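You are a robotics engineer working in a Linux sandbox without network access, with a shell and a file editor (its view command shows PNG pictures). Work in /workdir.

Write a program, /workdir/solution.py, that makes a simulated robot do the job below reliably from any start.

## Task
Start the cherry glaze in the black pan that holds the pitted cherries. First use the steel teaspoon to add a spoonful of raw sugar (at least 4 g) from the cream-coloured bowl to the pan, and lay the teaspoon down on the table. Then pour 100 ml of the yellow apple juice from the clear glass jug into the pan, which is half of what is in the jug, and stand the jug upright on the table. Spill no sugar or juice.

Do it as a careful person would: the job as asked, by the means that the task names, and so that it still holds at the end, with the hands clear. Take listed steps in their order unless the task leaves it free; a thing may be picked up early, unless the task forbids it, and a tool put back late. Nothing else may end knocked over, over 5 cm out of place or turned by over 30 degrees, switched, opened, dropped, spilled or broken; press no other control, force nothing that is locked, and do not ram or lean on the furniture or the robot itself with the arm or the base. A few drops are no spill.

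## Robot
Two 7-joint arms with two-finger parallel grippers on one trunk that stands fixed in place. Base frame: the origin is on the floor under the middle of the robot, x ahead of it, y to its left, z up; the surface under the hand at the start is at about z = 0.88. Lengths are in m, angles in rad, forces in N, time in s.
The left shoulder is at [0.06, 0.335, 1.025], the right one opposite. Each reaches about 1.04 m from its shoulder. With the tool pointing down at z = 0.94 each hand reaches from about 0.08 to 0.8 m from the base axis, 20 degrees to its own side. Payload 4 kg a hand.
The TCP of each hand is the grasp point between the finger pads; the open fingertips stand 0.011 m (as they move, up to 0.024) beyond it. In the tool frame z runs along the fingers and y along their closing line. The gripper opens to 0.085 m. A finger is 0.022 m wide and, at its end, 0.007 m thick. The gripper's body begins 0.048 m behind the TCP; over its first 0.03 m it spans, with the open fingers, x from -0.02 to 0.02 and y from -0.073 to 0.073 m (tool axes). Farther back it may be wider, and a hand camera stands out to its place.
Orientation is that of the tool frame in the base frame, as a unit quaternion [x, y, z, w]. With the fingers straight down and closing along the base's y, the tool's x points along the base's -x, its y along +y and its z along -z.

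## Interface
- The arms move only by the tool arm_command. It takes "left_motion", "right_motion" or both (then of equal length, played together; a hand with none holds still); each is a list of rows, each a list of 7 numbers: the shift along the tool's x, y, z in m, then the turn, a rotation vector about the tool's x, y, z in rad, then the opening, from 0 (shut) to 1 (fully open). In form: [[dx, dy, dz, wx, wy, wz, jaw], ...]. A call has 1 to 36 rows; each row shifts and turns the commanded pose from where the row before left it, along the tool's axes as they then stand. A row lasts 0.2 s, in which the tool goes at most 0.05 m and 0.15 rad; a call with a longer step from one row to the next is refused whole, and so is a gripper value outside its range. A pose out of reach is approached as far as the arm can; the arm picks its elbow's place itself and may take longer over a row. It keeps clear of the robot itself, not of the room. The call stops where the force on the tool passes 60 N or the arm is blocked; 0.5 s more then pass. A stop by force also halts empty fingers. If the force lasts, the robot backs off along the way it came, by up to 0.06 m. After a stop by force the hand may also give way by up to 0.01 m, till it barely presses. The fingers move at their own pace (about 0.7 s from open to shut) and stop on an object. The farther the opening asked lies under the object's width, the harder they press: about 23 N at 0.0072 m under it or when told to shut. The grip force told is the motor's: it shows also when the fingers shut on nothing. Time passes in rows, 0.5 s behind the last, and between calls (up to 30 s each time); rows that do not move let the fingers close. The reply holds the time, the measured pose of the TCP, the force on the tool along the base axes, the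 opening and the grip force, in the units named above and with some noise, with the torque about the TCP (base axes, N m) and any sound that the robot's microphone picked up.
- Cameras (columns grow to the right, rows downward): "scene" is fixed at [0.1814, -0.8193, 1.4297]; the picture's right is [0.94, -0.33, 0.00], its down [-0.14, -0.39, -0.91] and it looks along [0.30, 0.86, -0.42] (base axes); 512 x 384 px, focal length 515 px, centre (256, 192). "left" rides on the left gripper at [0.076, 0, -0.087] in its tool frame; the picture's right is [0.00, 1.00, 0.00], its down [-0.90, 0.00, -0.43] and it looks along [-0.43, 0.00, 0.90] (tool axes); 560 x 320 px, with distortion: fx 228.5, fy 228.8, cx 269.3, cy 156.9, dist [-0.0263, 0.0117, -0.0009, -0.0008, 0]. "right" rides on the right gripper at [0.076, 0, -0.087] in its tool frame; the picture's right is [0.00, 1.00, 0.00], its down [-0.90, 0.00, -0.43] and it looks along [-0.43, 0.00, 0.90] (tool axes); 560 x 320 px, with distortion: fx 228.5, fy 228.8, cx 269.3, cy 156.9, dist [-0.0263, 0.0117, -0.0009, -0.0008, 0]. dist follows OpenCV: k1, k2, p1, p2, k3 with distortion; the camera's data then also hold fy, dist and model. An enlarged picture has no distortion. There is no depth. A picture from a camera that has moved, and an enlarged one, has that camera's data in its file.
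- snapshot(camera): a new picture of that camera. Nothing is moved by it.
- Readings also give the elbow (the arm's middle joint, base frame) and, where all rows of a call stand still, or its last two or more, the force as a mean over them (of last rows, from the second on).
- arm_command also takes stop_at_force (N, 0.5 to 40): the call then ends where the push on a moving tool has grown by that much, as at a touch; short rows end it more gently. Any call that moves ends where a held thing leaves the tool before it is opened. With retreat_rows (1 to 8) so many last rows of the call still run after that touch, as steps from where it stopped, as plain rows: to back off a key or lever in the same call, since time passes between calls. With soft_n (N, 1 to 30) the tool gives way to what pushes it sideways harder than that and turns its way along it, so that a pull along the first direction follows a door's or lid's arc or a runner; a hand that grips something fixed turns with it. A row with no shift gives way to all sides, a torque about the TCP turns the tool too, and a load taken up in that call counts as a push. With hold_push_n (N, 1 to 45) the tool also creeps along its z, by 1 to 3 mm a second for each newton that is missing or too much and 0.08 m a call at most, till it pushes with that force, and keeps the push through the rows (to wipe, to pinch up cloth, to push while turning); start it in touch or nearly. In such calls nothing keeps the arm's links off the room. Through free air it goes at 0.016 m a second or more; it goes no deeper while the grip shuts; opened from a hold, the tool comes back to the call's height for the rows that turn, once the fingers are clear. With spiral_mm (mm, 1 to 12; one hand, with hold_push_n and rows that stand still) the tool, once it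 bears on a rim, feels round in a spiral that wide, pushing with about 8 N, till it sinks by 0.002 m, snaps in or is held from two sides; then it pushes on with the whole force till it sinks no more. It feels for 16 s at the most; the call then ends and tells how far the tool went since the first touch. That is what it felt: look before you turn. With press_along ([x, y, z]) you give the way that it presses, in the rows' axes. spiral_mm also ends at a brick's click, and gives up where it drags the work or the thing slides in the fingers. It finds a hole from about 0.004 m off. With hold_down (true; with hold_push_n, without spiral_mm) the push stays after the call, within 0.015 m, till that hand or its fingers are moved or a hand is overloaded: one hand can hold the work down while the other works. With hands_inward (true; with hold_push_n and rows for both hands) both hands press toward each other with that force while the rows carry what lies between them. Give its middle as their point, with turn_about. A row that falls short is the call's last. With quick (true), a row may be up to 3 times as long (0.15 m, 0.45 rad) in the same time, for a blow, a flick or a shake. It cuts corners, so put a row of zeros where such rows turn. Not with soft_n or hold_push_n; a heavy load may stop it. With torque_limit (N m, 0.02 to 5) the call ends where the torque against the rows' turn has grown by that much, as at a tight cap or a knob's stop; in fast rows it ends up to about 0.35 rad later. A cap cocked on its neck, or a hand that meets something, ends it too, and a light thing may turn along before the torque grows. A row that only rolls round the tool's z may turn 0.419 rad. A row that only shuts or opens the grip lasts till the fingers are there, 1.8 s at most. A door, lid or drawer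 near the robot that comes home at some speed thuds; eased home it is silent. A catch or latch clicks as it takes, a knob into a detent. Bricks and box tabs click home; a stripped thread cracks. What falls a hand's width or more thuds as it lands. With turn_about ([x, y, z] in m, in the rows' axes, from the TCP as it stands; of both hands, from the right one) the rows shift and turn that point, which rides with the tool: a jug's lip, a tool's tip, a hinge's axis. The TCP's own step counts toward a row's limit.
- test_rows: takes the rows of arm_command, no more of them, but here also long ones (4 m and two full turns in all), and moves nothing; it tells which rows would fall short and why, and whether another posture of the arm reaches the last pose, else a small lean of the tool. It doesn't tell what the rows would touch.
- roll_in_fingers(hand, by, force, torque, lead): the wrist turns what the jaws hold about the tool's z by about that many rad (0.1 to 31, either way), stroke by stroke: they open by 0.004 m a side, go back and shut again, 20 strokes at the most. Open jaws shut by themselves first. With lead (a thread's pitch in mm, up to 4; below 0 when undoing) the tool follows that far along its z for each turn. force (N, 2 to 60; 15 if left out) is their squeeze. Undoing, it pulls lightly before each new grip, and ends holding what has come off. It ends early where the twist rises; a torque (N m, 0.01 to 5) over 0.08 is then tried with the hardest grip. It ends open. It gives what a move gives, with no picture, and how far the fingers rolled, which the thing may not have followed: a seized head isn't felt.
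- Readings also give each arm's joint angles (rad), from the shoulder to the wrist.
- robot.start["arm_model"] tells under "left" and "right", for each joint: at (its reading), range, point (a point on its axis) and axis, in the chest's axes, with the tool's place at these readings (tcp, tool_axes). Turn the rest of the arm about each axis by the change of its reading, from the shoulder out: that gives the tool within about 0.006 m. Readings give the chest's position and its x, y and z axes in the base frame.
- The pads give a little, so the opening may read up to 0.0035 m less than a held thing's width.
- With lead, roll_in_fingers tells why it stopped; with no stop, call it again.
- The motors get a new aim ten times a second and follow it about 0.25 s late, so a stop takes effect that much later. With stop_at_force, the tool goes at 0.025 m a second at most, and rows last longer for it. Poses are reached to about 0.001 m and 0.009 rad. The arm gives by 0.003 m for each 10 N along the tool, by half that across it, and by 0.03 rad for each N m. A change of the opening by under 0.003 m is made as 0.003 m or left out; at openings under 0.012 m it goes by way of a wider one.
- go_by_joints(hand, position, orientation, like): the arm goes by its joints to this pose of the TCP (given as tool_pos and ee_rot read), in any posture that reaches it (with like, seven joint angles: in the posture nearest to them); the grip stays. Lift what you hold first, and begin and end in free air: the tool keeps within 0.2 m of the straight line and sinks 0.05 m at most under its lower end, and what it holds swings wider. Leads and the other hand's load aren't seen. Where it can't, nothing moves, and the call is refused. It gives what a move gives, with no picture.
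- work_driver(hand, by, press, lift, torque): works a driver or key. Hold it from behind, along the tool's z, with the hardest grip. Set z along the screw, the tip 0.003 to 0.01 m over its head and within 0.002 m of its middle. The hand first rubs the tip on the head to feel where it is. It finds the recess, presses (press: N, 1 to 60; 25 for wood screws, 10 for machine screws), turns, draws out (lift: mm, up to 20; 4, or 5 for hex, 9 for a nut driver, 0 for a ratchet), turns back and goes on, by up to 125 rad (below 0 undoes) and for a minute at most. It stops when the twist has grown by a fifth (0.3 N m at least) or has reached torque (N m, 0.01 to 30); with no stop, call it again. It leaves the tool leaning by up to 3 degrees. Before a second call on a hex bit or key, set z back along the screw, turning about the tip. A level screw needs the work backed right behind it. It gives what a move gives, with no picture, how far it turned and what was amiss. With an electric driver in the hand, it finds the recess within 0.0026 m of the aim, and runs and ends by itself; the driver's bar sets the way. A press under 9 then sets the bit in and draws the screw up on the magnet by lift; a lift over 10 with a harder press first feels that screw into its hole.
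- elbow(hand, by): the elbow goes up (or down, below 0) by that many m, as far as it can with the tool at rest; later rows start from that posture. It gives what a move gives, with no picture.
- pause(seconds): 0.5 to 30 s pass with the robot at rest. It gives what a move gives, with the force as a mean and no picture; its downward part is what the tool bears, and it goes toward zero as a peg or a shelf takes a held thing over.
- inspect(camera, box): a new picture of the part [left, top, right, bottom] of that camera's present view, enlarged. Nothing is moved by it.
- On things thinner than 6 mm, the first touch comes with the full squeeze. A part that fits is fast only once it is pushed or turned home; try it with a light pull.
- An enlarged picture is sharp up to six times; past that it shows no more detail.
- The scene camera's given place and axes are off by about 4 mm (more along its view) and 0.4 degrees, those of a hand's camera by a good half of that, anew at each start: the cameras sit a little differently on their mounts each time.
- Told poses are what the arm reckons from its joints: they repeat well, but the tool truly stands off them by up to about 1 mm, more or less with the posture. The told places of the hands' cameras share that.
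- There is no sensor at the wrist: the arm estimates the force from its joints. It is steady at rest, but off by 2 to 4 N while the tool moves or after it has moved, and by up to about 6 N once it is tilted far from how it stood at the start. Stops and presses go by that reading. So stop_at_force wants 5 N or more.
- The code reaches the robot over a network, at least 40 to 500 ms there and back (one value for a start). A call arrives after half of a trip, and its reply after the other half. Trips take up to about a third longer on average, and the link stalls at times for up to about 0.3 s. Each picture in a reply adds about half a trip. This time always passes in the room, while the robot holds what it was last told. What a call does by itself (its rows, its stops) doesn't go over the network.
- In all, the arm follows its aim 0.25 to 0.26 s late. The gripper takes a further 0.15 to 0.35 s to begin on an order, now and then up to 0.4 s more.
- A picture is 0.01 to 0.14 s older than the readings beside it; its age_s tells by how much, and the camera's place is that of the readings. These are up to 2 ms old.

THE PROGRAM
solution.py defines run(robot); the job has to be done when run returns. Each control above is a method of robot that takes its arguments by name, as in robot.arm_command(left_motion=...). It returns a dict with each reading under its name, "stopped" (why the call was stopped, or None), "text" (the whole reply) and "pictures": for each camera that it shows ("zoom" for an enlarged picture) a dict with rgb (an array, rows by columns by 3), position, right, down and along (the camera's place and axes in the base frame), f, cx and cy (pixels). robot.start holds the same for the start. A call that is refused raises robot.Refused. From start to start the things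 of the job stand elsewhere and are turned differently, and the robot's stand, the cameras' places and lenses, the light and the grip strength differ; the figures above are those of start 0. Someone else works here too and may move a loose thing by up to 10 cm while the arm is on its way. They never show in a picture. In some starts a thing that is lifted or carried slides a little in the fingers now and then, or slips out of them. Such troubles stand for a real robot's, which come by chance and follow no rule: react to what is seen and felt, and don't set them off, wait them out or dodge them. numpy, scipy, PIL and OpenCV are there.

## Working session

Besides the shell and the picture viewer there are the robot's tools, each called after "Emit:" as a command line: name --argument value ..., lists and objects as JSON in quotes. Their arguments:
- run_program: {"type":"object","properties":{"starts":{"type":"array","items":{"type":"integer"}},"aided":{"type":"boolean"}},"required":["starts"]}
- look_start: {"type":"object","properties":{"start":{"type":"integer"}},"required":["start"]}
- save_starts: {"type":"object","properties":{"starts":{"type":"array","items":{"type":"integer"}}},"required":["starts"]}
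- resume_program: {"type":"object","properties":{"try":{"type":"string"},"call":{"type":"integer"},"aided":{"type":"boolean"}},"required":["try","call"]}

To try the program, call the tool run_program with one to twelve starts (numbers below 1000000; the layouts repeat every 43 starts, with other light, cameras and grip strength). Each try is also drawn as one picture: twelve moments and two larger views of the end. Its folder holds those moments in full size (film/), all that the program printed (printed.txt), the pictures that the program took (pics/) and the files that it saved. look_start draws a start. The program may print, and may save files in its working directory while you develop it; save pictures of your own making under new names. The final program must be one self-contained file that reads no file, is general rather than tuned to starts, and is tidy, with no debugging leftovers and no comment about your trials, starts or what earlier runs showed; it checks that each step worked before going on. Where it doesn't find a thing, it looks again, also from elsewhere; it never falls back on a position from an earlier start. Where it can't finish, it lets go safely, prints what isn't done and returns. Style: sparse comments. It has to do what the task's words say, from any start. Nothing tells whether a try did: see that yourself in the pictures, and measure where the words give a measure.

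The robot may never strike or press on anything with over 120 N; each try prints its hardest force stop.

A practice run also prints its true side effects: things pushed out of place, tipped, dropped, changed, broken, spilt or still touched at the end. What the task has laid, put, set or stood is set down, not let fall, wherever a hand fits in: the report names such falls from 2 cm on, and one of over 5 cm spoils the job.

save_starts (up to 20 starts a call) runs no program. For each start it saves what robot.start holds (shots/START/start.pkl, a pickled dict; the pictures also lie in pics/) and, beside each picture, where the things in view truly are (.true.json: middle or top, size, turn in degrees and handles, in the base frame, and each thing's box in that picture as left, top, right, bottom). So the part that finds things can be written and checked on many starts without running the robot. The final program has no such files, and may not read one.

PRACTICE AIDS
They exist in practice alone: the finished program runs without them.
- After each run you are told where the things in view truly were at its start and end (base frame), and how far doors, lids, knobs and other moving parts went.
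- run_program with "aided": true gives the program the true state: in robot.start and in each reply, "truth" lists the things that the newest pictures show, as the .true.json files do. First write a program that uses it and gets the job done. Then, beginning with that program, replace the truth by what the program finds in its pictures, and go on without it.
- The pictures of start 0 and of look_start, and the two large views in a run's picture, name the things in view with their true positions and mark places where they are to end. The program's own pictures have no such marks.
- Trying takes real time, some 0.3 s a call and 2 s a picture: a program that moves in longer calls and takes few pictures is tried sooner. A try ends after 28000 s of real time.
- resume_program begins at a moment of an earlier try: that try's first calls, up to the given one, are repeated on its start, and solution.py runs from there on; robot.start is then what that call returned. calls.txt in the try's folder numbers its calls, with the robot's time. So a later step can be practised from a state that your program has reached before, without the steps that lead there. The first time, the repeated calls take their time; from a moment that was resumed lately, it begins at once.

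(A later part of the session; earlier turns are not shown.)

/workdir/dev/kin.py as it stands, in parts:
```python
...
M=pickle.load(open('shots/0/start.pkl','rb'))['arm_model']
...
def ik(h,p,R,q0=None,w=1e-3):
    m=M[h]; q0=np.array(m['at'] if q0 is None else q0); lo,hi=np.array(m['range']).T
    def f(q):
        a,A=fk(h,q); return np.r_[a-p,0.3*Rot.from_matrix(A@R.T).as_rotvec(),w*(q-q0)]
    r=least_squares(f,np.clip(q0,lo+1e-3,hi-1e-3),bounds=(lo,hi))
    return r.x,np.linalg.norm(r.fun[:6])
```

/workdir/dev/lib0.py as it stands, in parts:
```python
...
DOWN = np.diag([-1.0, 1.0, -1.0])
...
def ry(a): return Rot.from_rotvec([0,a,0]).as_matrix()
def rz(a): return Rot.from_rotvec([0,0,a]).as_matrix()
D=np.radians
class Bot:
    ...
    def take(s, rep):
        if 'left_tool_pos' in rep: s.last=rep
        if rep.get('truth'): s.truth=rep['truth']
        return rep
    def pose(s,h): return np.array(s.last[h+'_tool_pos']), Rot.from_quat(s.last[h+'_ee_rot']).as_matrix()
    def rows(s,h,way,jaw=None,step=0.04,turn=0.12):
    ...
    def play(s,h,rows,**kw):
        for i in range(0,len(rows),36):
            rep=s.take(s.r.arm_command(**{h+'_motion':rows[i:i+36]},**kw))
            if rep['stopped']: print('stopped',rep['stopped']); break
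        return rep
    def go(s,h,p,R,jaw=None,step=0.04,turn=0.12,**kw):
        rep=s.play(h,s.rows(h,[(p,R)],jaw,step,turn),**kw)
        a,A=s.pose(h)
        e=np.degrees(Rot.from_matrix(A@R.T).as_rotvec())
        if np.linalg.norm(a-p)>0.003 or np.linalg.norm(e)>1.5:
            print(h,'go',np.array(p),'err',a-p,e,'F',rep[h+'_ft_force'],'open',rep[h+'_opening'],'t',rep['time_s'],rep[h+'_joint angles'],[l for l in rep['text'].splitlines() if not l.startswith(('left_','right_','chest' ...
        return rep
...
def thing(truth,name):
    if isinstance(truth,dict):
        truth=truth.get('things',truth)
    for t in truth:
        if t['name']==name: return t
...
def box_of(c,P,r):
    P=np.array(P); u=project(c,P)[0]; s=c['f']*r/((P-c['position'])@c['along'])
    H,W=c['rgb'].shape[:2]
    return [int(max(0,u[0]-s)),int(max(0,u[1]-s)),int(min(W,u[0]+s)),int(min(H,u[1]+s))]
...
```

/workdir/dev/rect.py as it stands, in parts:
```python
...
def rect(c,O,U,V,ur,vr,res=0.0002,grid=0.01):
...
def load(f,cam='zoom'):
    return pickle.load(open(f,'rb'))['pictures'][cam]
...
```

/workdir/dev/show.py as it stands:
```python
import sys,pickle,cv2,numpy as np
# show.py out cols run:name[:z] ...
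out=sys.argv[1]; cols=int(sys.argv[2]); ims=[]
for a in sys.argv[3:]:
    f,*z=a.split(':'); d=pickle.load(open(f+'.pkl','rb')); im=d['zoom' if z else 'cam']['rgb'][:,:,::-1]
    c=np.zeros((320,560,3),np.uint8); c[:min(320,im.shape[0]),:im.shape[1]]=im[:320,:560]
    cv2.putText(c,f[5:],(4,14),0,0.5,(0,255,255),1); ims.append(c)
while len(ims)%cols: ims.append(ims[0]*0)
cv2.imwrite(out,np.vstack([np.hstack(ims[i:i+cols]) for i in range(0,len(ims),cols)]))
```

View /workdir/runs/021_start41/film.png

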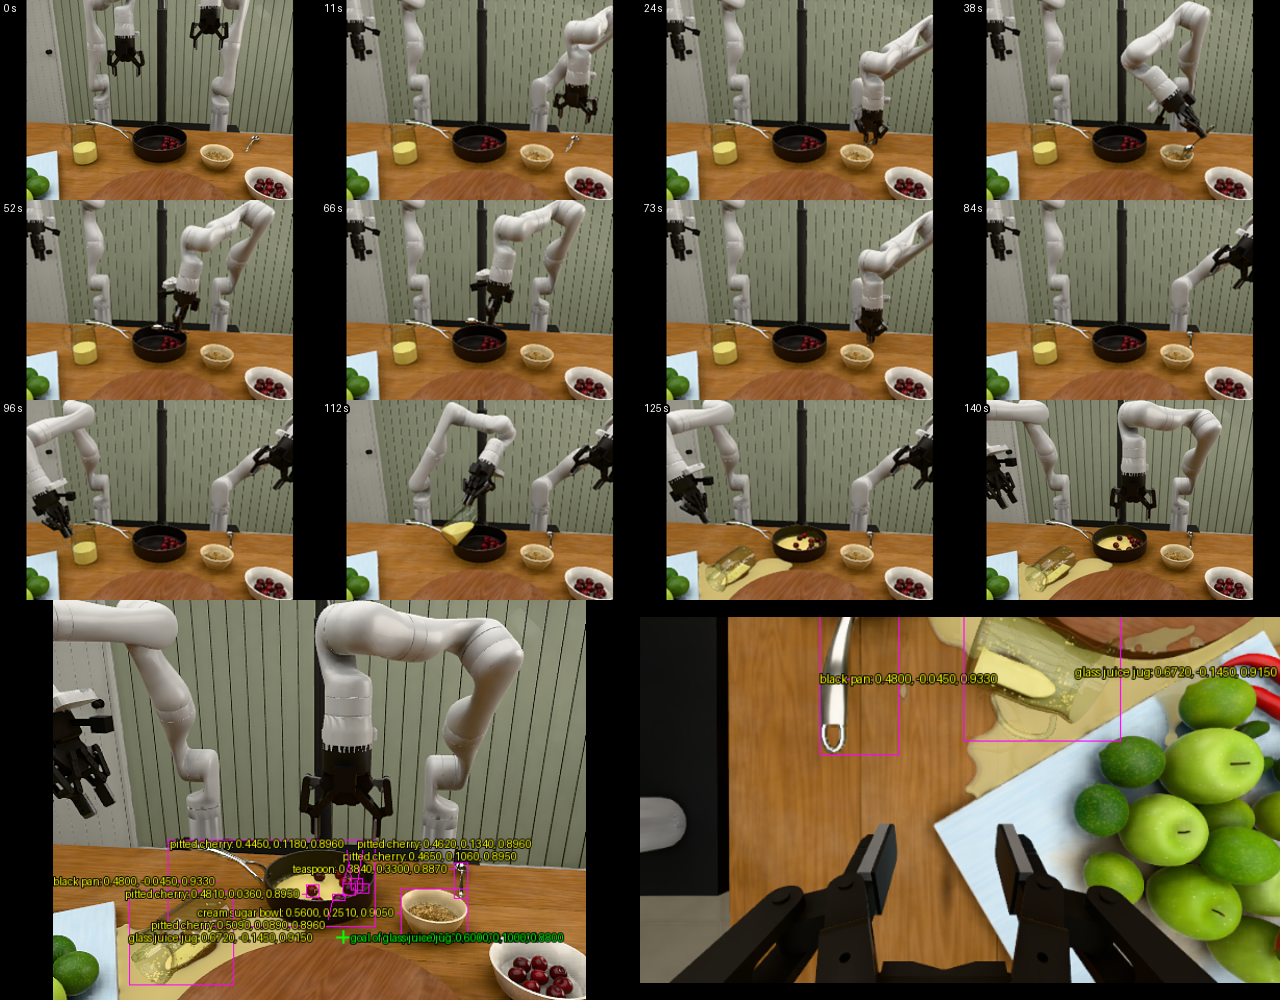

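```bash
cd /workdir; python3 dev/show.py v/a.png 3 runs/021_start0/l_lev0:z runs/021_start41/l_lev0:z runs/021_start27/l_lev0:z runs/021_start0/r_gripped runs/021_start41/r_lev0 runs/021_start27/r_lev0 runs/021_start36/r_t40 runs/021_start36/l_t40:z runs/021_start36/r_end; cat dev/rect.py; cat dev/kin.py; grep -n "" runs/021_start36/calls.txt | sed -n 60,80p | cut -c1-200
```

```text
exec(open('dev/lib0.py').read())
def rect(c,O,U,V,ur,vr,res=0.0002,grid=0.01):
    us=np.arange(ur[0],ur[1],res); vs=np.arange(vr[1],vr[0],-res)
    uu,vv=np.meshgrid(us,vs)
    P=np.array(O)+uu.reshape(-1,1)*np.array(U)+vv.reshape(-1,1)*np.array(V)
    m=project(c,P).reshape(*uu.shape,2).astype(np.float32)-0.5
    im=cv2.remap(c['rgb'][:,:,::-1],m[...,0],m[...,1],cv2.INTER_CUBIC)
    if grid:
        o=im.copy()
        for u in np.arange(np.ceil(ur[0]/grid)*grid,ur[1],grid):
            x=int(round((u-ur[0])/res)); cv2.line(o,(x,0),(x,im.shape[0]),(255,255,0),1); cv2.putText(im,'%d'%round(u*1000),(x+1,10),0,0.35,(255,255,255),1)
        for v in np.arange(np.ceil(vr[0]/grid)*grid,vr[1],grid):
            y=int(round((vr[1]-v)/res)); cv2.line(o,(0,y),(im.shape[1],y),(255,255,0),1); cv2.putText(im,'%d'%round(v*1000),(0,y-1),0,0.35,(255,255,255),1)
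        im=cv2.addWeighted(im,0.8,o,0.2,0)
    return im
def load(f,cam='zoom'):
    return pickle.load(open(f,'rb'))['pictures'][cam]
def loadpng(f):
    import json
    c={k:(np.array(v) if isinstance(v,list) else v) for k,v in json.load(open(f[:-4]+'.json')).items()}
    c['rgb']=cv2.imread(f)[:,:,::-1].copy(); return c
exec(open('dev/rect.py').read())
from scipy.optimize import least_squares
M=pickle.load(open('shots/0/start.pkl','rb'))['arm_model']
CH=np.array([0,0,1.0248])
def fk(h,q,pts=False):
    m=M[h]; R=np.eye(3); t=np.zeros(3); P=[]
    for i in range(7):
        a=np.array(m['axis'][i]); a/=np.linalg.norm(a); p=np.array(m['point'][i])
        P.append(R@p+t+CH)
        Ri=Rot.from_rotvec(a*(q[i]-m['at'][i])).as_matrix()
        t=t+R@(p-Ri@p); R=R@Ri
    p=R@np.array(m['tcp'])+t+CH; Rt=R@np.array(m['tool_axes']).T
    return (p,Rt,np.array(P)) if pts else (p,Rt)
def ik(h,p,R,q0=None,w=1e-3):
    m=M[h]; q0=np.array(m['at'] if q0 is None else q0); lo,hi=np.array(m['range']).T
    def f(q):
        a,A=fk(h,q); return np.r_[a-p,0.3*Rot.from_matrix(A@R.T).as_rotvec(),w*(q-q0)]
    r=least_squares(f,np.clip(q0,lo+1e-3,hi-1e-3),bounds=(lo,hi))
    return r.x,np.linalg.norm(r.fun[:6])
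60:60 96.4 s arm_command
61:61 96.5 s snapshot
62:62 96.8 s inspect
63:63 98.9 s arm_command
64:64 100.6 s pause
65:65 100.7 s snapshot
66:66 101.0 s inspect
67:67 101.2 s snapshot
68:68 101.5 s inspect
69:69 105.6 s arm_command
70:70 105.8 s snapshot
71:71 106.0 s inspect
72:72 106.3 s snapshot
73:73 106.5 s inspect
74:74 111.3 s arm_command
75:75 112.1 s arm_command
76:76 112.3 s snapshot
77:77 112.5 s inspect
78:78 113.9 s arm_command
79:79 116.3 s arm_command
80:80 118.2 s arm_command
```

View /workdir/v/a.png

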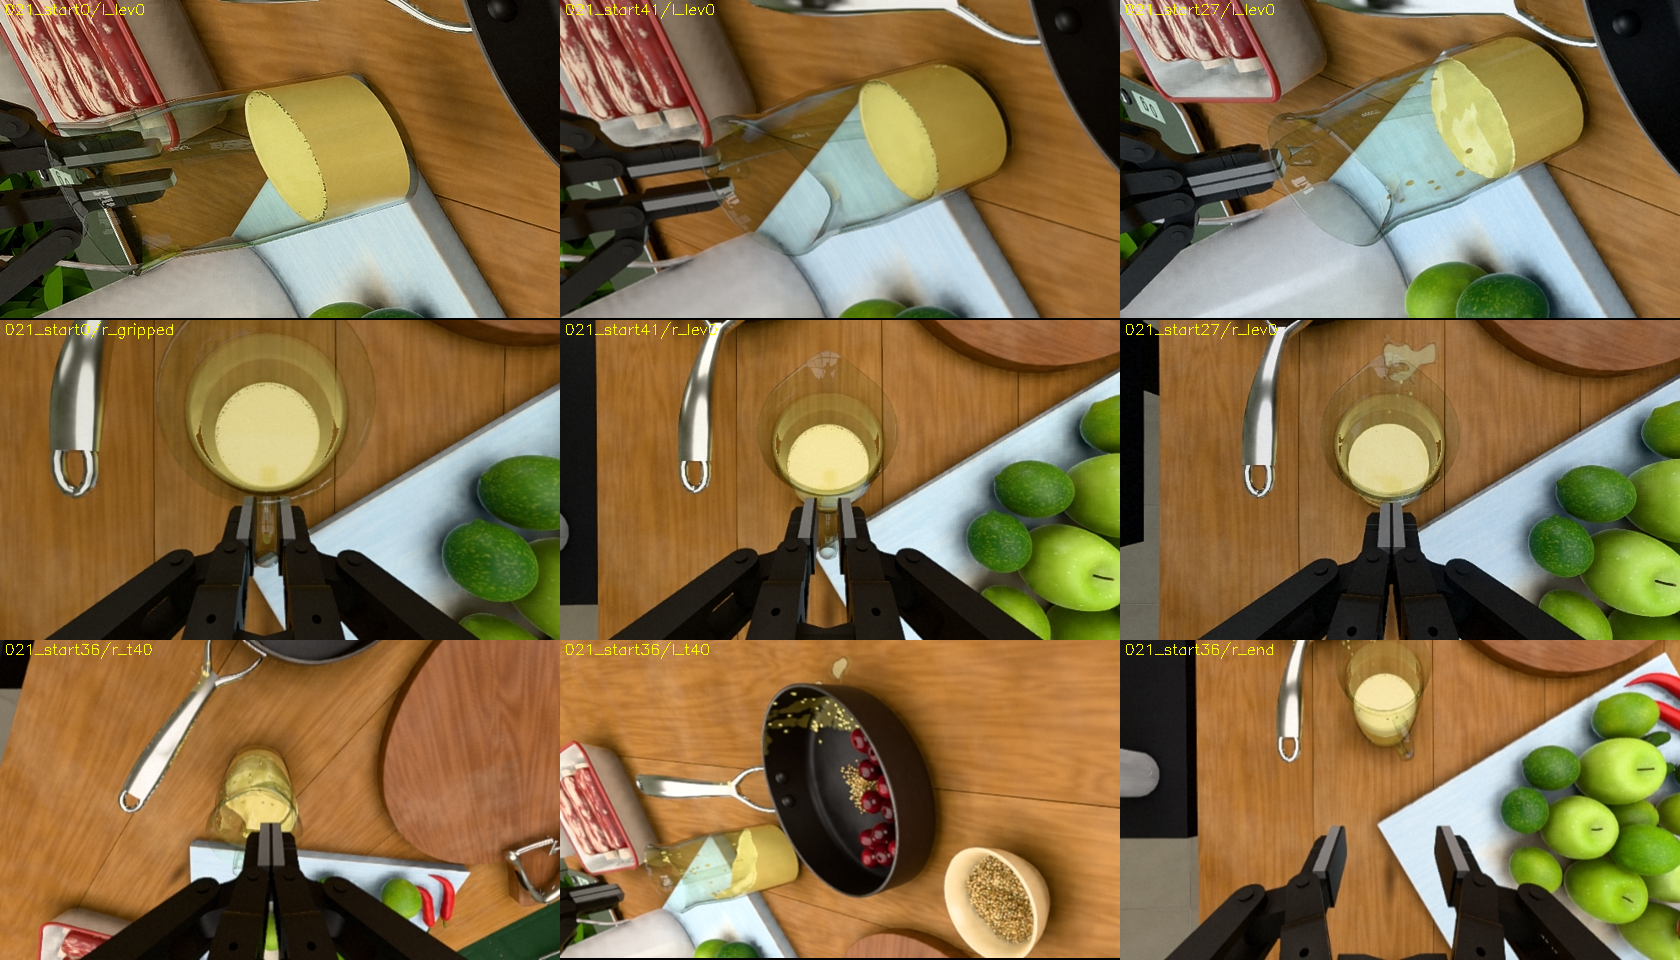

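```bash
cd /workdir; ls -t v | head -60; for d in runs/004* runs/005_start5 runs/006* runs/007* runs/008* runs/009* runs/011* runs/012*; do echo $d: $(ls $d | grep pkl | tr '\n' ' '); done
```

```text
a.png
b.png
c.png
pour.png
lev.png
runs/004_start2: bowl_45.pkl bowl_45z.pkl bowl_top.pkl bowl_topz.pkl jug_45.pkl jug_45z.pkl jug_side.pkl jug_sidez.pkl jug_top.pkl jug_topz.pkl sb.pkl sj.pkl sp_top.pkl sp_topz.pkl ss.pkl
runs/005_start5: sb.pkl sj.pkl sp.pkl ss.pkl
runs/006_start2: grip.pkl held.pkl pre.pkl s1_h.pkl s1_o.pkl s2_h.pkl s2_o.pkl s3_h.pkl s3_o.pkl s4_h.pkl s4_o.pkl s5_h.pkl s5_o.pkl s6_h.pkl s6_o.pkl s7_h.pkl s7_o.pkl
runs/007_start1: l0.pkl l1.pkl r0.pkl r1.pkl r2.pkl
runs/008_start6: o1_0.pkl o1_48.pkl o1pre.pkl o2_0.pkl o2_48.pkl o2pre.pkl o3_0.pkl o3_48.pkl o3pre.pkl
runs/009_start1:
runs/011_start7:
runs/012_start1: end_l.pkl end_r.pkl p0_l.pkl p0_r.pkl p35_l.pkl p35_r.pkl p50_l.pkl p50_r.pkl p54_l.pkl p54_r.pkl p57_l.pkl p57_r.pkl p60_l.pkl p60_r.pkl p63_l.pkl p63_r.pkl p66_l.pkl p66_r.pkl p69_l.pkl p69_r.pkl p72_l.pkl p72_r.pkl p72b_l.pkl p72b_r.pkl q0_l.pkl q0_r.pkl
```

```bash
cd /workdir; cat > /tmp/a.py <<'E'
exec(open('dev/rect.py').read())
d=pickle.load(open('runs/004_start2/jug_sidez.pkl','rb')); c=d['pictures']['zoom']; print(c['position'],c['along'])
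j=thing(d['truth'],'glass juice jug'); print(j)
J=np.array([j['centre'][0],j['centre'][1]+0.014,0.88])
im=rect(c,J,[0,1,0],[0,0,1],(-0.09,0.065),(-0.005,0.145),res=0.00018)
im2=cv2.resize(c['rgb'][:,:,::-1],None,fx=1.5,fy=1.5)
H=max(im.shape[0],im2.shape[0]); o=np.zeros((H,im.shape[1]+im2.shape[1],3),np.uint8); o[:im.shape[0],:im.shape[1]]=im; o[:im2.shape[0],im.shape[1]:]=im2
cv2.imwrite('v/a.png',o)
import glob
for s in range(60):
    st=pickle.load(open(f'shots/{s}/start.pkl','rb')); print(s,np.round(st['pictures']['scene']['position'],2),end=' | ')
E
python3 /tmp/a.py
```

```text
[ 0.3478 -0.2639  1.0677] [ 0.944   0.0041 -0.3297]
{'name': 'glass juice jug', 'centre': [0.63, -0.263, 0.948], 'size': [0.13, 0.084, 0.136], 'yaw': -90.0, 'tilt': 0, 'foot_top_z': [0.88, 1.016], 'handles': [[0.63, -0.322, 0.968]]}
0 [ 0.18 -0.82  1.43] | 1 [1.14 0.53 1.42] | 2 [0.06 0.82 1.3 ] | 3 [0.58 0.83 1.44] | 4 [ 1.09 -0.51  1.35] | 5 [ 1.61 -0.05  1.27] | 6 [ 1.29 -0.22  1.42] | 7 [ 1.04 -0.58  1.3 ] | 8 [0.14 0.73 1.35] | 9 [ 0.67 -0.77  1.2 ] | 10 [ 1.27 -0.13  1.41] | 11 [1.28 0.   1.38] | 12 [0.05 0.79 1.35] | 13 [ 1.2  -0.3   1.31] | 14 [ 0.8  -0.76  1.41] | 15 [0.99 0.48 1.39] | 16 [1.25 0.13 1.38] | 17 [ 1.25 -0.21  1.35] | 18 [1.23 0.15 1.36] | 19 [ 1.19 -0.38  1.38] | 20 [ 1.31 -0.26  1.23] | 21 [1.28 0.13 1.21] | 22 [1.08 0.45 1.44] | 23 [0.73 0.76 1.27] | 24 [1.14 0.46 1.38] | 25 [1.36 0.76 1.31] | 26 [ 1.   -0.53  1.38] | 27 [1.16 0.46 1.42] | 28 [ 1.22 -0.34  1.44] | 29 [ 0.54 -0.78  1.37] | 30 [ 1.36 -0.14  1.26] | 31 [ 1.23 -0.26  1.34] | 32 [ 1.3  -0.66  1.43] | 33 [1.18 0.35 1.32] | 34 [1.28 0.22 1.26] | 35 [ 0.06 -0.76  1.25] | 36 [1.25 0.07 1.3 ] | 37 [ 1.02 -0.58  1.45] | 38 [0.58 0.85 1.21] | 39 [0.68 0.8  1.23] | 40 [1.29 0.05 1.36] | 41 [1.24 0.14 1.33] | 42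 [ 1.21 -0.06  1.3 ] | 43 [ 1.2  -0.21  1.34] | 44 [1.24 0.34 1.4 ] | 45 [ 1.3  -0.05  1.27] | 46 [ 0.79 -0.82  1.29] | 47 [ 1.14 -0.43  1.35] | 48 [0.85 0.72 1.43] | 49 [1.3  0.22 1.37] | 50 [1.24 0.39 1.24] | 51 [ 1.39 -0.75  1.36] | 52 [ 0.75 -0.7   1.36] | 53 [1.19 0.48 1.34] | 54 [ 0.17 -0.77  1.4 ] | 55 [ 1.24 -0.29  1.31] | 56 [ 0.15 -0.8   1.3 ] | 57 [ 0.93 -0.69  1.4 ] | 58 [ 0.75 -0.76  1.29] | 59 [ 0.09 -0.74  1.24] | 
```

View /workdir/v/a.png

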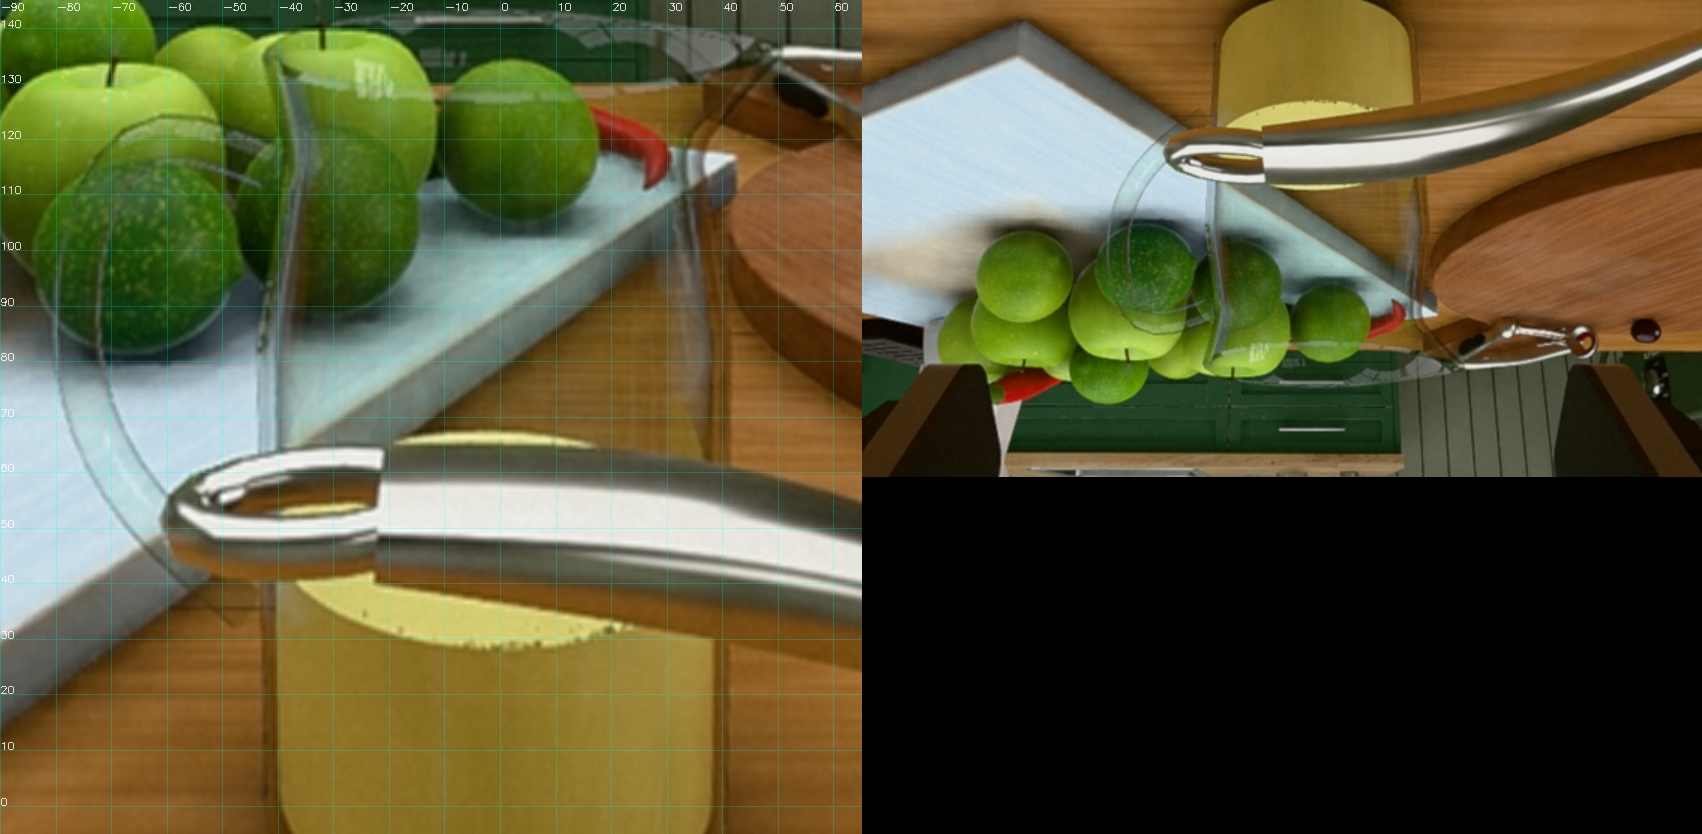

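```bash
cd /workdir; cat dev/side.py; python3 dev/side.py $(for s in 0 19 12 3 11 24 22 28; do echo runs/021_start$s/l_lev0 runs/021_start$s/l_lev1; done); python3 - <<'E'
import pickle,numpy as np
for s in (0,19,12,3,11,24,22,28):
    print(s,[pickle.load(open(f'/workdir/runs/021_start{s}/{n}.pkl','rb'))['state']['right_ft_force'] for n in ('r_jug_lo0','r_gripped','r_lev0','r_t62','r_p78','r_pour','r_lev1','r_end')])
E
```

```text
import sys
exec(open('dev/rect.py').read())
def side(c,o,Rj,show=None):
    v=o-c['position']; v[2]=0; v/=np.linalg.norm(v); U=np.cross(v,[0,0,1])
    a=np.linspace(-1.0,1.0,121); z=np.arange(0.075,-0.012,-0.0002)
    Pn=o+0.0385*(np.sin(a)[None,:,None]*U-np.cos(a)[None,:,None]*v)+z[:,None,None]*Rj[:,2]
    m=project(c,Pn.reshape(-1,3)).reshape(len(z),len(a),2).astype(np.float32)-0.5
    im=cv2.remap(c['rgb'],m[...,0],m[...,1],cv2.INTER_CUBIC)
    if show is not None:
        s=cv2.resize(im[:,:,::-1],None,fx=1.5,fy=2,interpolation=cv2.INTER_LINEAR).copy()
        for k in range(-10,75,5):
            y=int((0.075-k/1000)/0.0001); cv2.line(s,(0,y),(14 if k%10 else 30,y),(255,0,0),1)
            if k%10==0: cv2.putText(s,str(k),(32,y+4),0,0.4,(255,0,0),1)
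        show.append(s)
    p=np.median(im[:,30:91].astype(float),1)
    return z,p
if __name__=='__main__':
    S=[]
    for f in sys.argv[1:]:
        d=pickle.load(open('runs/'+f+'.pkl','rb')); o,Rj=d['jug']; side(d['zoom'],o,Rj,S); cv2.putText(S[-1],f[4:].replace('start','').replace('/l_',' '),(60,14),0,0.45,(0,0,255),1)
    cv2.imwrite('v/a.png',np.hstack(S))
0 [[-1.0, 0.3, 0.4], [-2.1, 0.2, -1.0], [0.5, -0.2, -6.3], [-1.0, 0.7, -7.0], [-0.7, -0.6, -5.5], [-0.7, -0.6, -5.3], [-0.5, 0.0, -5.2], [-0.2, 0.5, -1.0]]
19 [[-0.2, 2.4, 0.6], [0.2, -0.4, 3.8], [0.3, 1.7, -5.2], [-2.8, -2.8, -4.7], [-3.2, -4.7, -3.4], [-3.5, -4.4, -3.7], [2.5, 2.7, -3.5], [-0.1, 0.5, 0.4]]
12 [[0.6, -1.2, -1.3], [2.7, -4.7, 1.2], [1.3, -0.2, -8.7], [-0.1, -0.9, -3.9], [0.9, -0.7, -4.2], [0.1, 0.2, -3.6], [-0.1, -1.0, -5.8], [0.9, 0.2, -0.4]]
3 [[0.2, 0.2, 1.8], [0.5, -1.1, 2.4], [-0.2, 0.3, -6.2], [1.2, 2.4, -5.9], [1.3, 0.1, -4.3], [1.3, 0.0, -4.1], [-0.6, -0.8, -4.1], [1.2, 2.0, 1.0]]
11 [[1.7, -0.8, 0.9], [1.3, -2.6, 2.3], [1.4, 0.8, -3.7], [-2.0, -2.1, -1.6], [-0.7, -2.8, -0.2], [-1.0, -2.9, 0.0], [1.4, -0.2, -3.1], [1.7, -1.2, 1.1]]
24 [[0.4, -0.3, 0.4], [-0.7, -1.4, 3.8], [0.9, 0.0, -4.7], [0.6, 0.3, -5.1], [-0.3, 0.1, -4.8], [-0.4, 0.2, -4.4], [0.6, -0.2, -3.5], [0.7, 0.6, 0.3]]
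22 [[1.0, 0.4, 1.5], [1.8, 0.0, 2.8], [-0.1, -0.1, -4.4], [-0.3, 1.9, -3.1], [-0.2, 1.7, -2.5], [-0.4, 1.4, -2.1], [1.8, 1.6, -2.7], [1.6, 0.3, 1.5]]
28 [[-0.5, -0.6, 0.9], [0.7, -1.7, 0.8], [0.9, -0.8, -2.5], [0.2, -1.9, -5.6], [-0.1, -1.4, -6.1], [0.3, -1.2, -5.5], [0.8, -1.3, -3.0], [0.8, -1.0, 1.2]]Traceback (most recent call last):
  File "/workdir/dev/side.py", line 20, in <module>
    d=pickle.load(open('runs/'+f+'.pkl','rb')); o,Rj=d['jug']; side(d['zoom'],o,Rj,S); cv2.putText(S[-1],f[4:].replace('start','').replace('/l_',' '),(60,14),0,0.45,(0,0,255),1)
                  ~~~~^^^^^^^^^^^^^^^^^^^^^^^
FileNotFoundError: [Errno 2] No such file or directory: 'runs/runs/021_start0/l_lev0.pkl'
```

View /workdir/v/a.png

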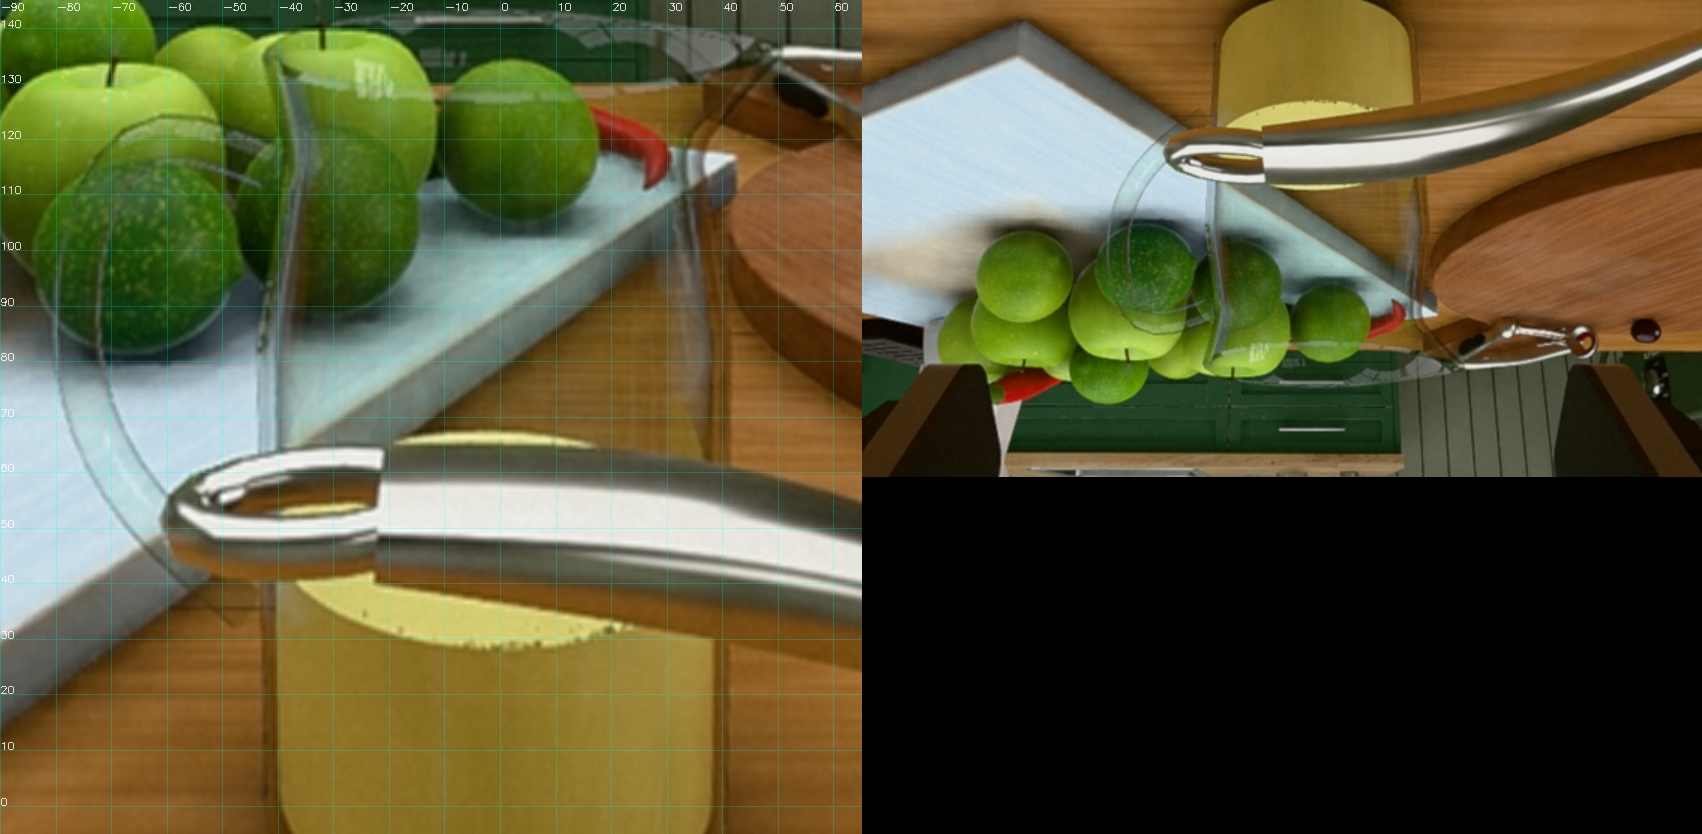

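```bash
cd /workdir; python3 dev/side.py $(for s in 0 19 12 3 11 24; do echo 021_start$s/l_lev0 021_start$s/l_lev1; done); python3 -c "
import cv2; a=cv2.imread('v/a.png'); cv2.imwrite('v/a.png',cv2.resize(a,None,fx=0.75,fy=0.75,interpolation=cv2.INTER_AREA))"
```

```text
(no output)
```

View /workdir/v/a.png

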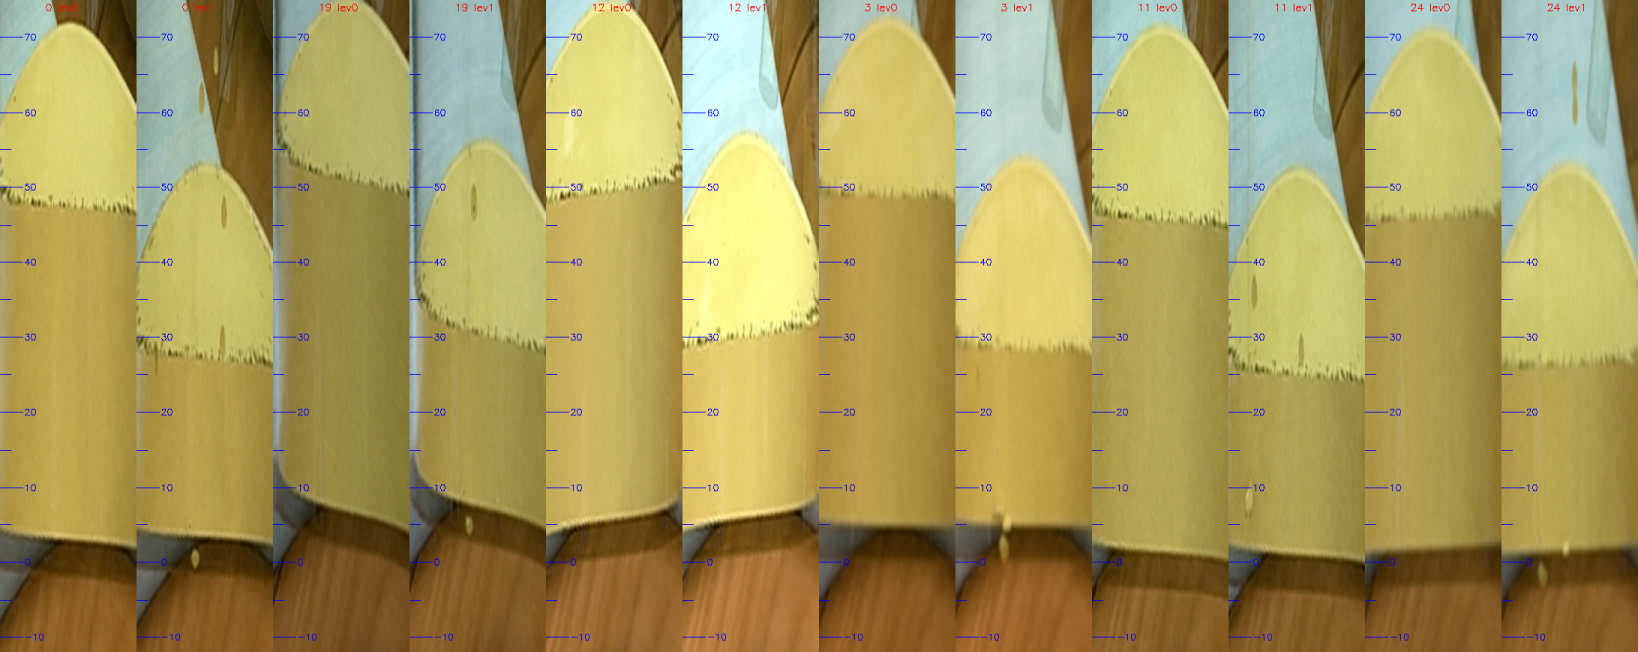

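```bash
cd /workdir; cat > /tmp/r.py <<'E'
exec(open('dev/kin.py').read())
print(np.array(M['right']['range']).T)
LIP=np.array([0.051,0,0.134])
def test(al,tip):
    al=D(al); Rjt=np.array([[np.sin(al),0,np.cos(al)],[0,-1,0],[np.cos(al),0,-np.sin(al)]]); pjt=np.array([tip[0],0,tip[1]])-Rjt[:,2]*0.024
    tool=lambda o,R:(o+R@pjt,R@Rjt)
    for px,py in ((0.48,-0.05),(0.48,0.05),(0.58,-0.05),(0.58,0.05)):
        P=np.array([px,py,0.88]); J=P+[0.1,-0.249,0]; q=np.array([-0.39,0.94,-0.57,0.56,0.0,1.74,1.6]); out=[]
        p,R=tool(J,rz(D(90))); poses=[(p-R[:,2]*0.07,R),(p,R)]
        for psi,th,l in ((120,0,(0.07,-0.13,0.15)),(135,30,(0.02,-0.07,0.18)),(150,60,(-0.05,-0.02,0.12)),(150,79,(-0.05,-0.02,0.083))):
            R=rz(D(psi))@ry(D(th)); poses.append(tool(P+l-R@LIP,R))
        for p,R in poses:
            q,e=ik('right',p,R,q); w=p-0.3095*R[:,2]; out.append('e%.0f j4 %.2f j6 %.2f'%(e*1000,q[3],q[5]))
        print(round(np.degrees(al)),px,py,' | '.join(out),w)
test(65,(-0.0495,0.088)); test(72,(-0.064,0.074)); test(78,(-0.066,0.075))
E
python3 /tmp/r.py
```

```text
[[-3.0543 -2.1991 -3.0543  0.0349 -3.0543 -2.042  -3.0543]
 [ 3.0543  2.1991  3.0543  2.5307  3.0543  2.042   3.0543]]
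65 0.48 -0.05 e0 j4 1.06 j6 1.55 | e0 j4 1.25 j6 1.34 | e0 j4 0.86 j6 1.69 | e0 j4 1.01 j6 1.62 | e0 j4 1.56 j6 1.36 | e0 j4 1.77 j6 1.49 [0.2521 0.0327 1.2489]
65 0.48 0.05 e0 j4 1.18 j6 1.43 | e0 j4 1.33 j6 1.23 | e0 j4 0.87 j6 1.61 | e0 j4 0.82 j6 1.70 | e0 j4 1.29 j6 1.50 | e0 j4 1.46 j6 1.59 [0.2521 0.1327 1.2489]
65 0.58 -0.05 e0 j4 0.42 j6 1.85 | e0 j4 0.73 j6 1.58 | e19 j4 0.09 j6 2.04 | e0 j4 0.35 j6 1.89 | e0 j4 1.31 j6 1.32 | e0 j4 1.59 j6 1.33 [0.3521 0.0327 1.2489]
65 0.58 0.05 e0 j4 0.63 j6 1.67 | e0 j4 0.85 j6 1.45 | e17 j4 0.03 j6 2.04 | e11 j4 0.04 j6 2.04 | e0 j4 1.06 j6 1.30 | e0 j4 1.32 j6 1.03 [0.3521 0.1327 1.2489]
72 0.48 -0.05 e0 j4 1.10 j6 1.51 | e0 j4 1.27 j6 1.30 | e0 j4 0.94 j6 1.59 | e0 j4 1.09 j6 1.54 | e0 j4 1.61 j6 1.36 | e0 j4 1.81 j6 1.54 [0.2474 0.0354 1.2261]
72 0.48 0.05 e0 j4 1.19 j6 1.42 | e0 j4 1.34 j6 1.22 | e0 j4 0.93 j6 1.55 | e0 j4 0.89 j6 1.64 | e0 j4 1.34 j6 1.50 | e0 j4 1.50 j6 1.63 [0.2474 0.1354 1.2261]
72 0.58 -0.05 e0 j4 0.49 j6 1.79 | e0 j4 0.77 j6 1.54 | e9 j4 0.03 j6 2.04 | e0 j4 0.54 j6 1.72 | e0 j4 1.38 j6 1.23 | e0 j4 1.64 j6 1.30 [0.3474 0.0354 1.2261]
72 0.58 0.05 e0 j4 0.64 j6 1.67 | e0 j4 0.86 j6 1.45 | e10 j4 0.03 j6 2.02 | e3 j4 0.03 j6 2.00 | e0 j4 1.12 j6 1.20 | e0 j4 1.36 j6 0.96 [0.3474 0.1354 1.2261]
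78 0.48 -0.05 e0 j4 1.11 j6 1.50 | e0 j4 1.28 j6 1.30 | e0 j4 1.00 j6 1.53 | e0 j4 1.16 j6 1.49 | e0 j4 1.67 j6 1.39 | e0 j4 1.85 j6 1.62 [0.2336 0.0434 1.1969]
78 0.48 0.05 e0 j4 1.17 j6 1.44 | e0 j4 1.33 j6 1.24 | e0 j4 0.97 j6 1.51 | e0 j4 0.96 j6 1.61 | e0 j4 1.39 j6 1.53 | e0 j4 1.53 j6 1.68 [0.2336 0.1434 1.1969]
78 0.58 -0.05 e0 j4 0.52 j6 1.77 | e0 j4 0.78 j6 1.53 | e1 j4 0.03 j6 2.02 | e0 j4 0.69 j6 1.62 | e0 j4 1.45 j6 1.25 | e0 j4 1.68 j6 1.38 [0.3336 0.0434 1.1969]
78 0.58 0.05 e0 j4 0.61 j6 1.69 | e0 j4 0.84 j6 1.47 | e4 j4 0.03 j6 1.99 | e0 j4 0.32 j6 1.80 | e0 j4 1.17 j6 1.30 | e0 j4 1.37 j6 1.33 [0.3336 0.1434 1.1969]
```

```bash
cd /workdir; python3 dev/show.py v/a.png 3 runs/021_start12/r_t40:z runs/021_start12/r_t62:z runs/021_start12/r_pour:z runs/021_start22/r_t40:z runs/021_start22/r_t62:z runs/021_start22/r_pour:z runs/021_start12/l_pour:z runs/021_start12/r_survey runs/021_start12/r_t62
```

```text
(no output)
```

View /workdir/v/a.png

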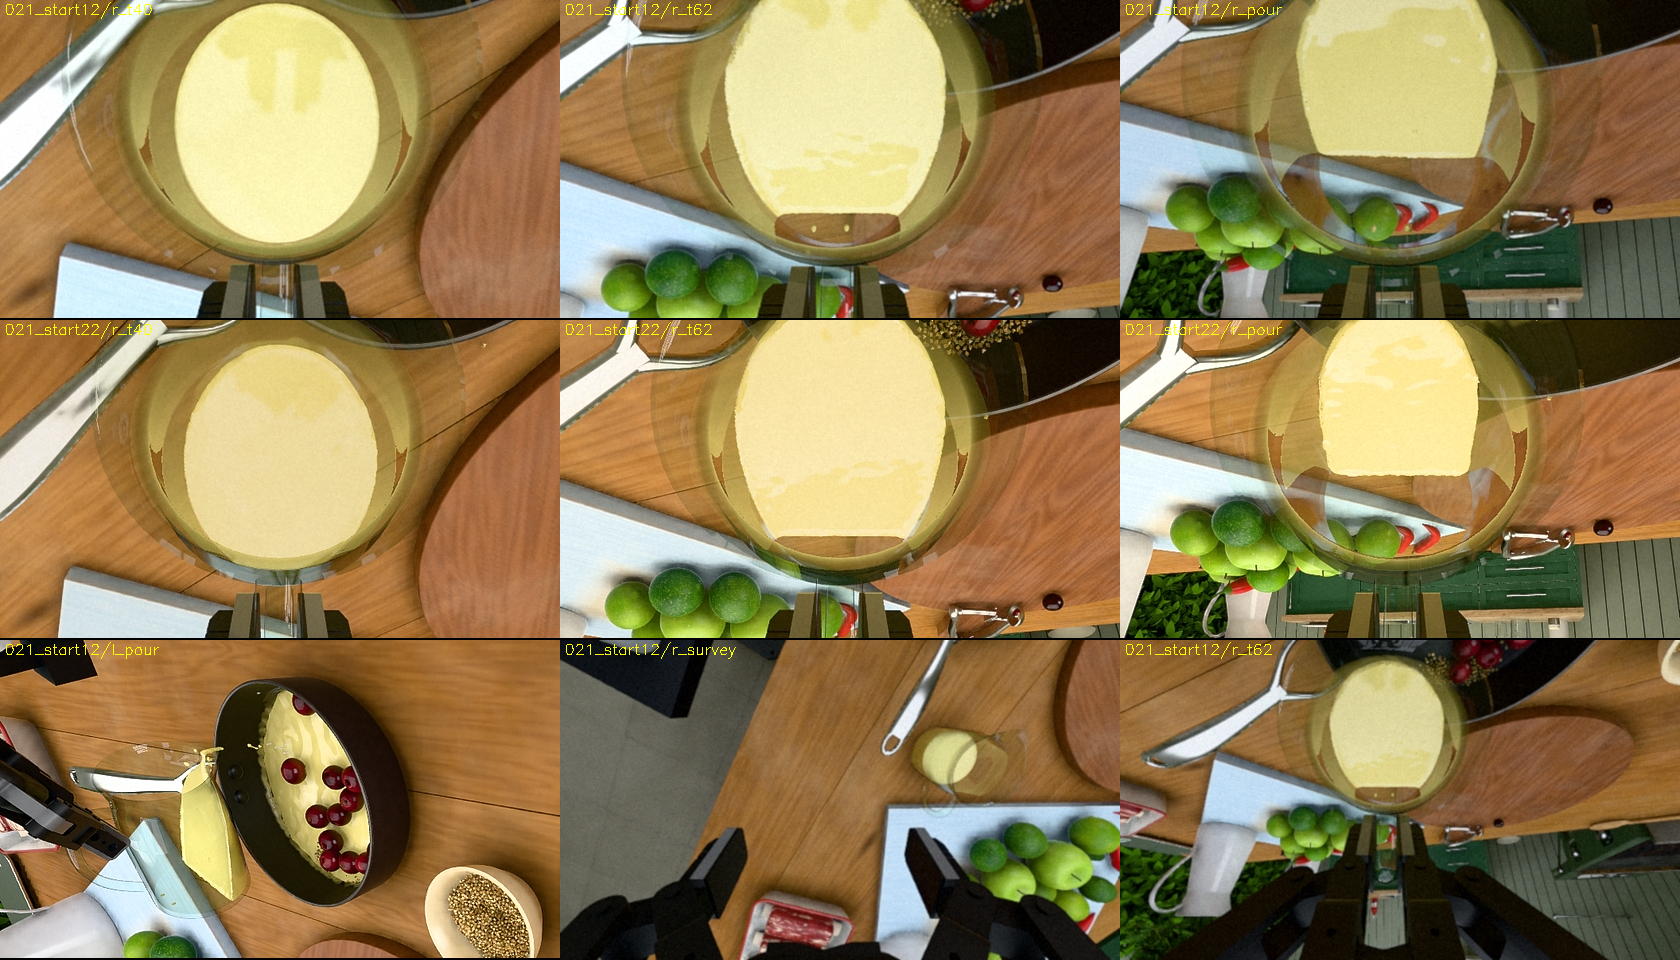

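```bash
cd /workdir; cat > dev/e13.py <<'E'
Z0=0.88; LIP=np.array([0.051,0,0.134])
def run(robot):
    def say(*a): print(*a,file=open('log.txt','a'))
    b=Bot(robot); known={}; h='right'
    def note(T):
        for t in T or []: known[t['name']]=t
    note(b.truth)
    def look(name,cam,target=None,r=None,**extra):
        rep=robot.snapshot(camera=cam); note(rep.get('truth'))
        d=dict(cam=rep['pictures'][cam],known=dict(known),truth=rep['truth'],state={k:v for k,v in b.last.items() if k.startswith(('left','right','time'))},**extra)
        if target is not None:
            try: d['zoom']=robot.inspect(camera=cam,box=box_of(d['cam'],target,r))['pictures']['zoom']
            except robot.Refused as e: say('refused',e)
        pickle.dump(d,open(name+'.pkl','wb')); return d
    def panc():
        t=known['black pan']; a=D(t['yaw']); return np.array([t['centre'][0]-0.095*np.cos(a),t['centre'][1]-0.095*np.sin(a),Z0])
    al=D(78); tip=(-0.065,0.075)
    Rjt=np.array([[np.sin(al),0,np.cos(al)],[0,-1,0],[np.cos(al),0,-np.sin(al)]])
    pjt=np.array([tip[0],0,tip[1]])-Rjt[:,2]*0.024
    def tool(o,R): return o+R@pjt,R@Rjt
    def jug():
        j=known['glass juice jug']; RJ=rz(D(j['yaw']+180)); return np.array([*j['centre'][:2],Z0])+RJ@[0.014,0,0],RJ
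    def obs(n):
        p,R=b.pose(h); Rj=R@Rjt.T; o=p-Rj@pjt
        look('r_'+n,h,jug=(o,Rj)); j=known['glass juice jug']
        e=(Rj.T@(np.array(j['centre'])-o-Rj@[-0.014,0,0.068])*1000).round(0); dt=j['tilt']-np.degrees(np.arccos(min(1,Rj[2,2])))
        say(n,'t',b.last['time_s'],'off',e,'dtilt %.0f'%dt,b.last['right_opening'],b.last['right_ft_force'])
        res.append('%s:%d,%d,%d'%(n[1:],e[0],e[2],round(dt)) if np.abs(e).max()>3.5 or abs(dt)>2 else '.')
        return np.abs(e).max()<20 and b.last['right_opening']>0.005
    P=panc(); res=[]
    def at(l,psi,th):
        R=rz(D(psi))@ry(D(th)); return tool(P+l-R@LIP,R)
    b.go('left',[0.42,0.40,1.16],DOWN)
    b.go(h,[0.48,-0.34,1.16],rz(D(-60))@ry(D(5))@DOWN); look('r_survey',h)
    for c in range(3):
        res.append('|')
        for k in range(4):
            J,RJ=jug(); pg,Rg=tool(J,RJ)
            b.go(h,pg-Rg[:,2]*0.065,Rg,jaw=0.6,step=0.03,turn=0.08); look('r_%djug_lo%d'%(c,k),h,J+[0,0,0.1],0.1)
            if np.linalg.norm(jug()[0]-J)<0.003: break
            res.append('MOVED')
        b.go(h,pg,Rg,step=0.012)
        b.jaw[h]=0; rep=b.play(h,[[0,0,0,0,0,0,0]]*2); obs('%dgrip'%c)
        b.go(h,*tool(J+[0,0,0.015],RJ),step=0.005); ok=obs('%dlift'%c)
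        way=[at([0.075,-0.10,0.152],105,0),at([0.03,-0.05,0.16],125,30),at([-0.03,-0.025,0.145],145,48),at([-0.05,-0.02,0.125],150,58)]
        steps=[('low',way[:1]),('t30',way[1:2]),('t48',way[2:3]),('t58',way[3:]),('w',[at([-0.05,-0.02,0.14],150,45),at([-0.05,-0.02,0.125],150,58)]),('b30',way[2:0:-1]),('b0',[way[0],tool(J+[0,0,0.015],RJ)])]
        for n,w in steps:
            if not ok: break
            rep=b.play(h,b.rows(h,w,step=0.012,turn=0.02 if n=='w' else 0.06)); ok=obs('%d%s'%(c,n))
            if not ok and n!='low': print(*res,'DROP'); return
        if ok or b.last['right_opening']>0.005:
            p,R=b.pose(h); b.take(robot.arm_command(right_motion=b.rows(h,[(p-[0,0,0.02],R)],step=0.0012),stop_at_force=6))
        b.jaw[h]=0.6; b.play(h,[[0,0,0,0,0,0,0.6]]*2); p,R=b.pose(h); b.go(h,p-R[:,2]*0.065,R,step=0.02); look('r_%dend'%c,h)
    print(*res)
E
cat dev/lib0.py dev/e13.py > solution.py
```

```text
(no output)
```

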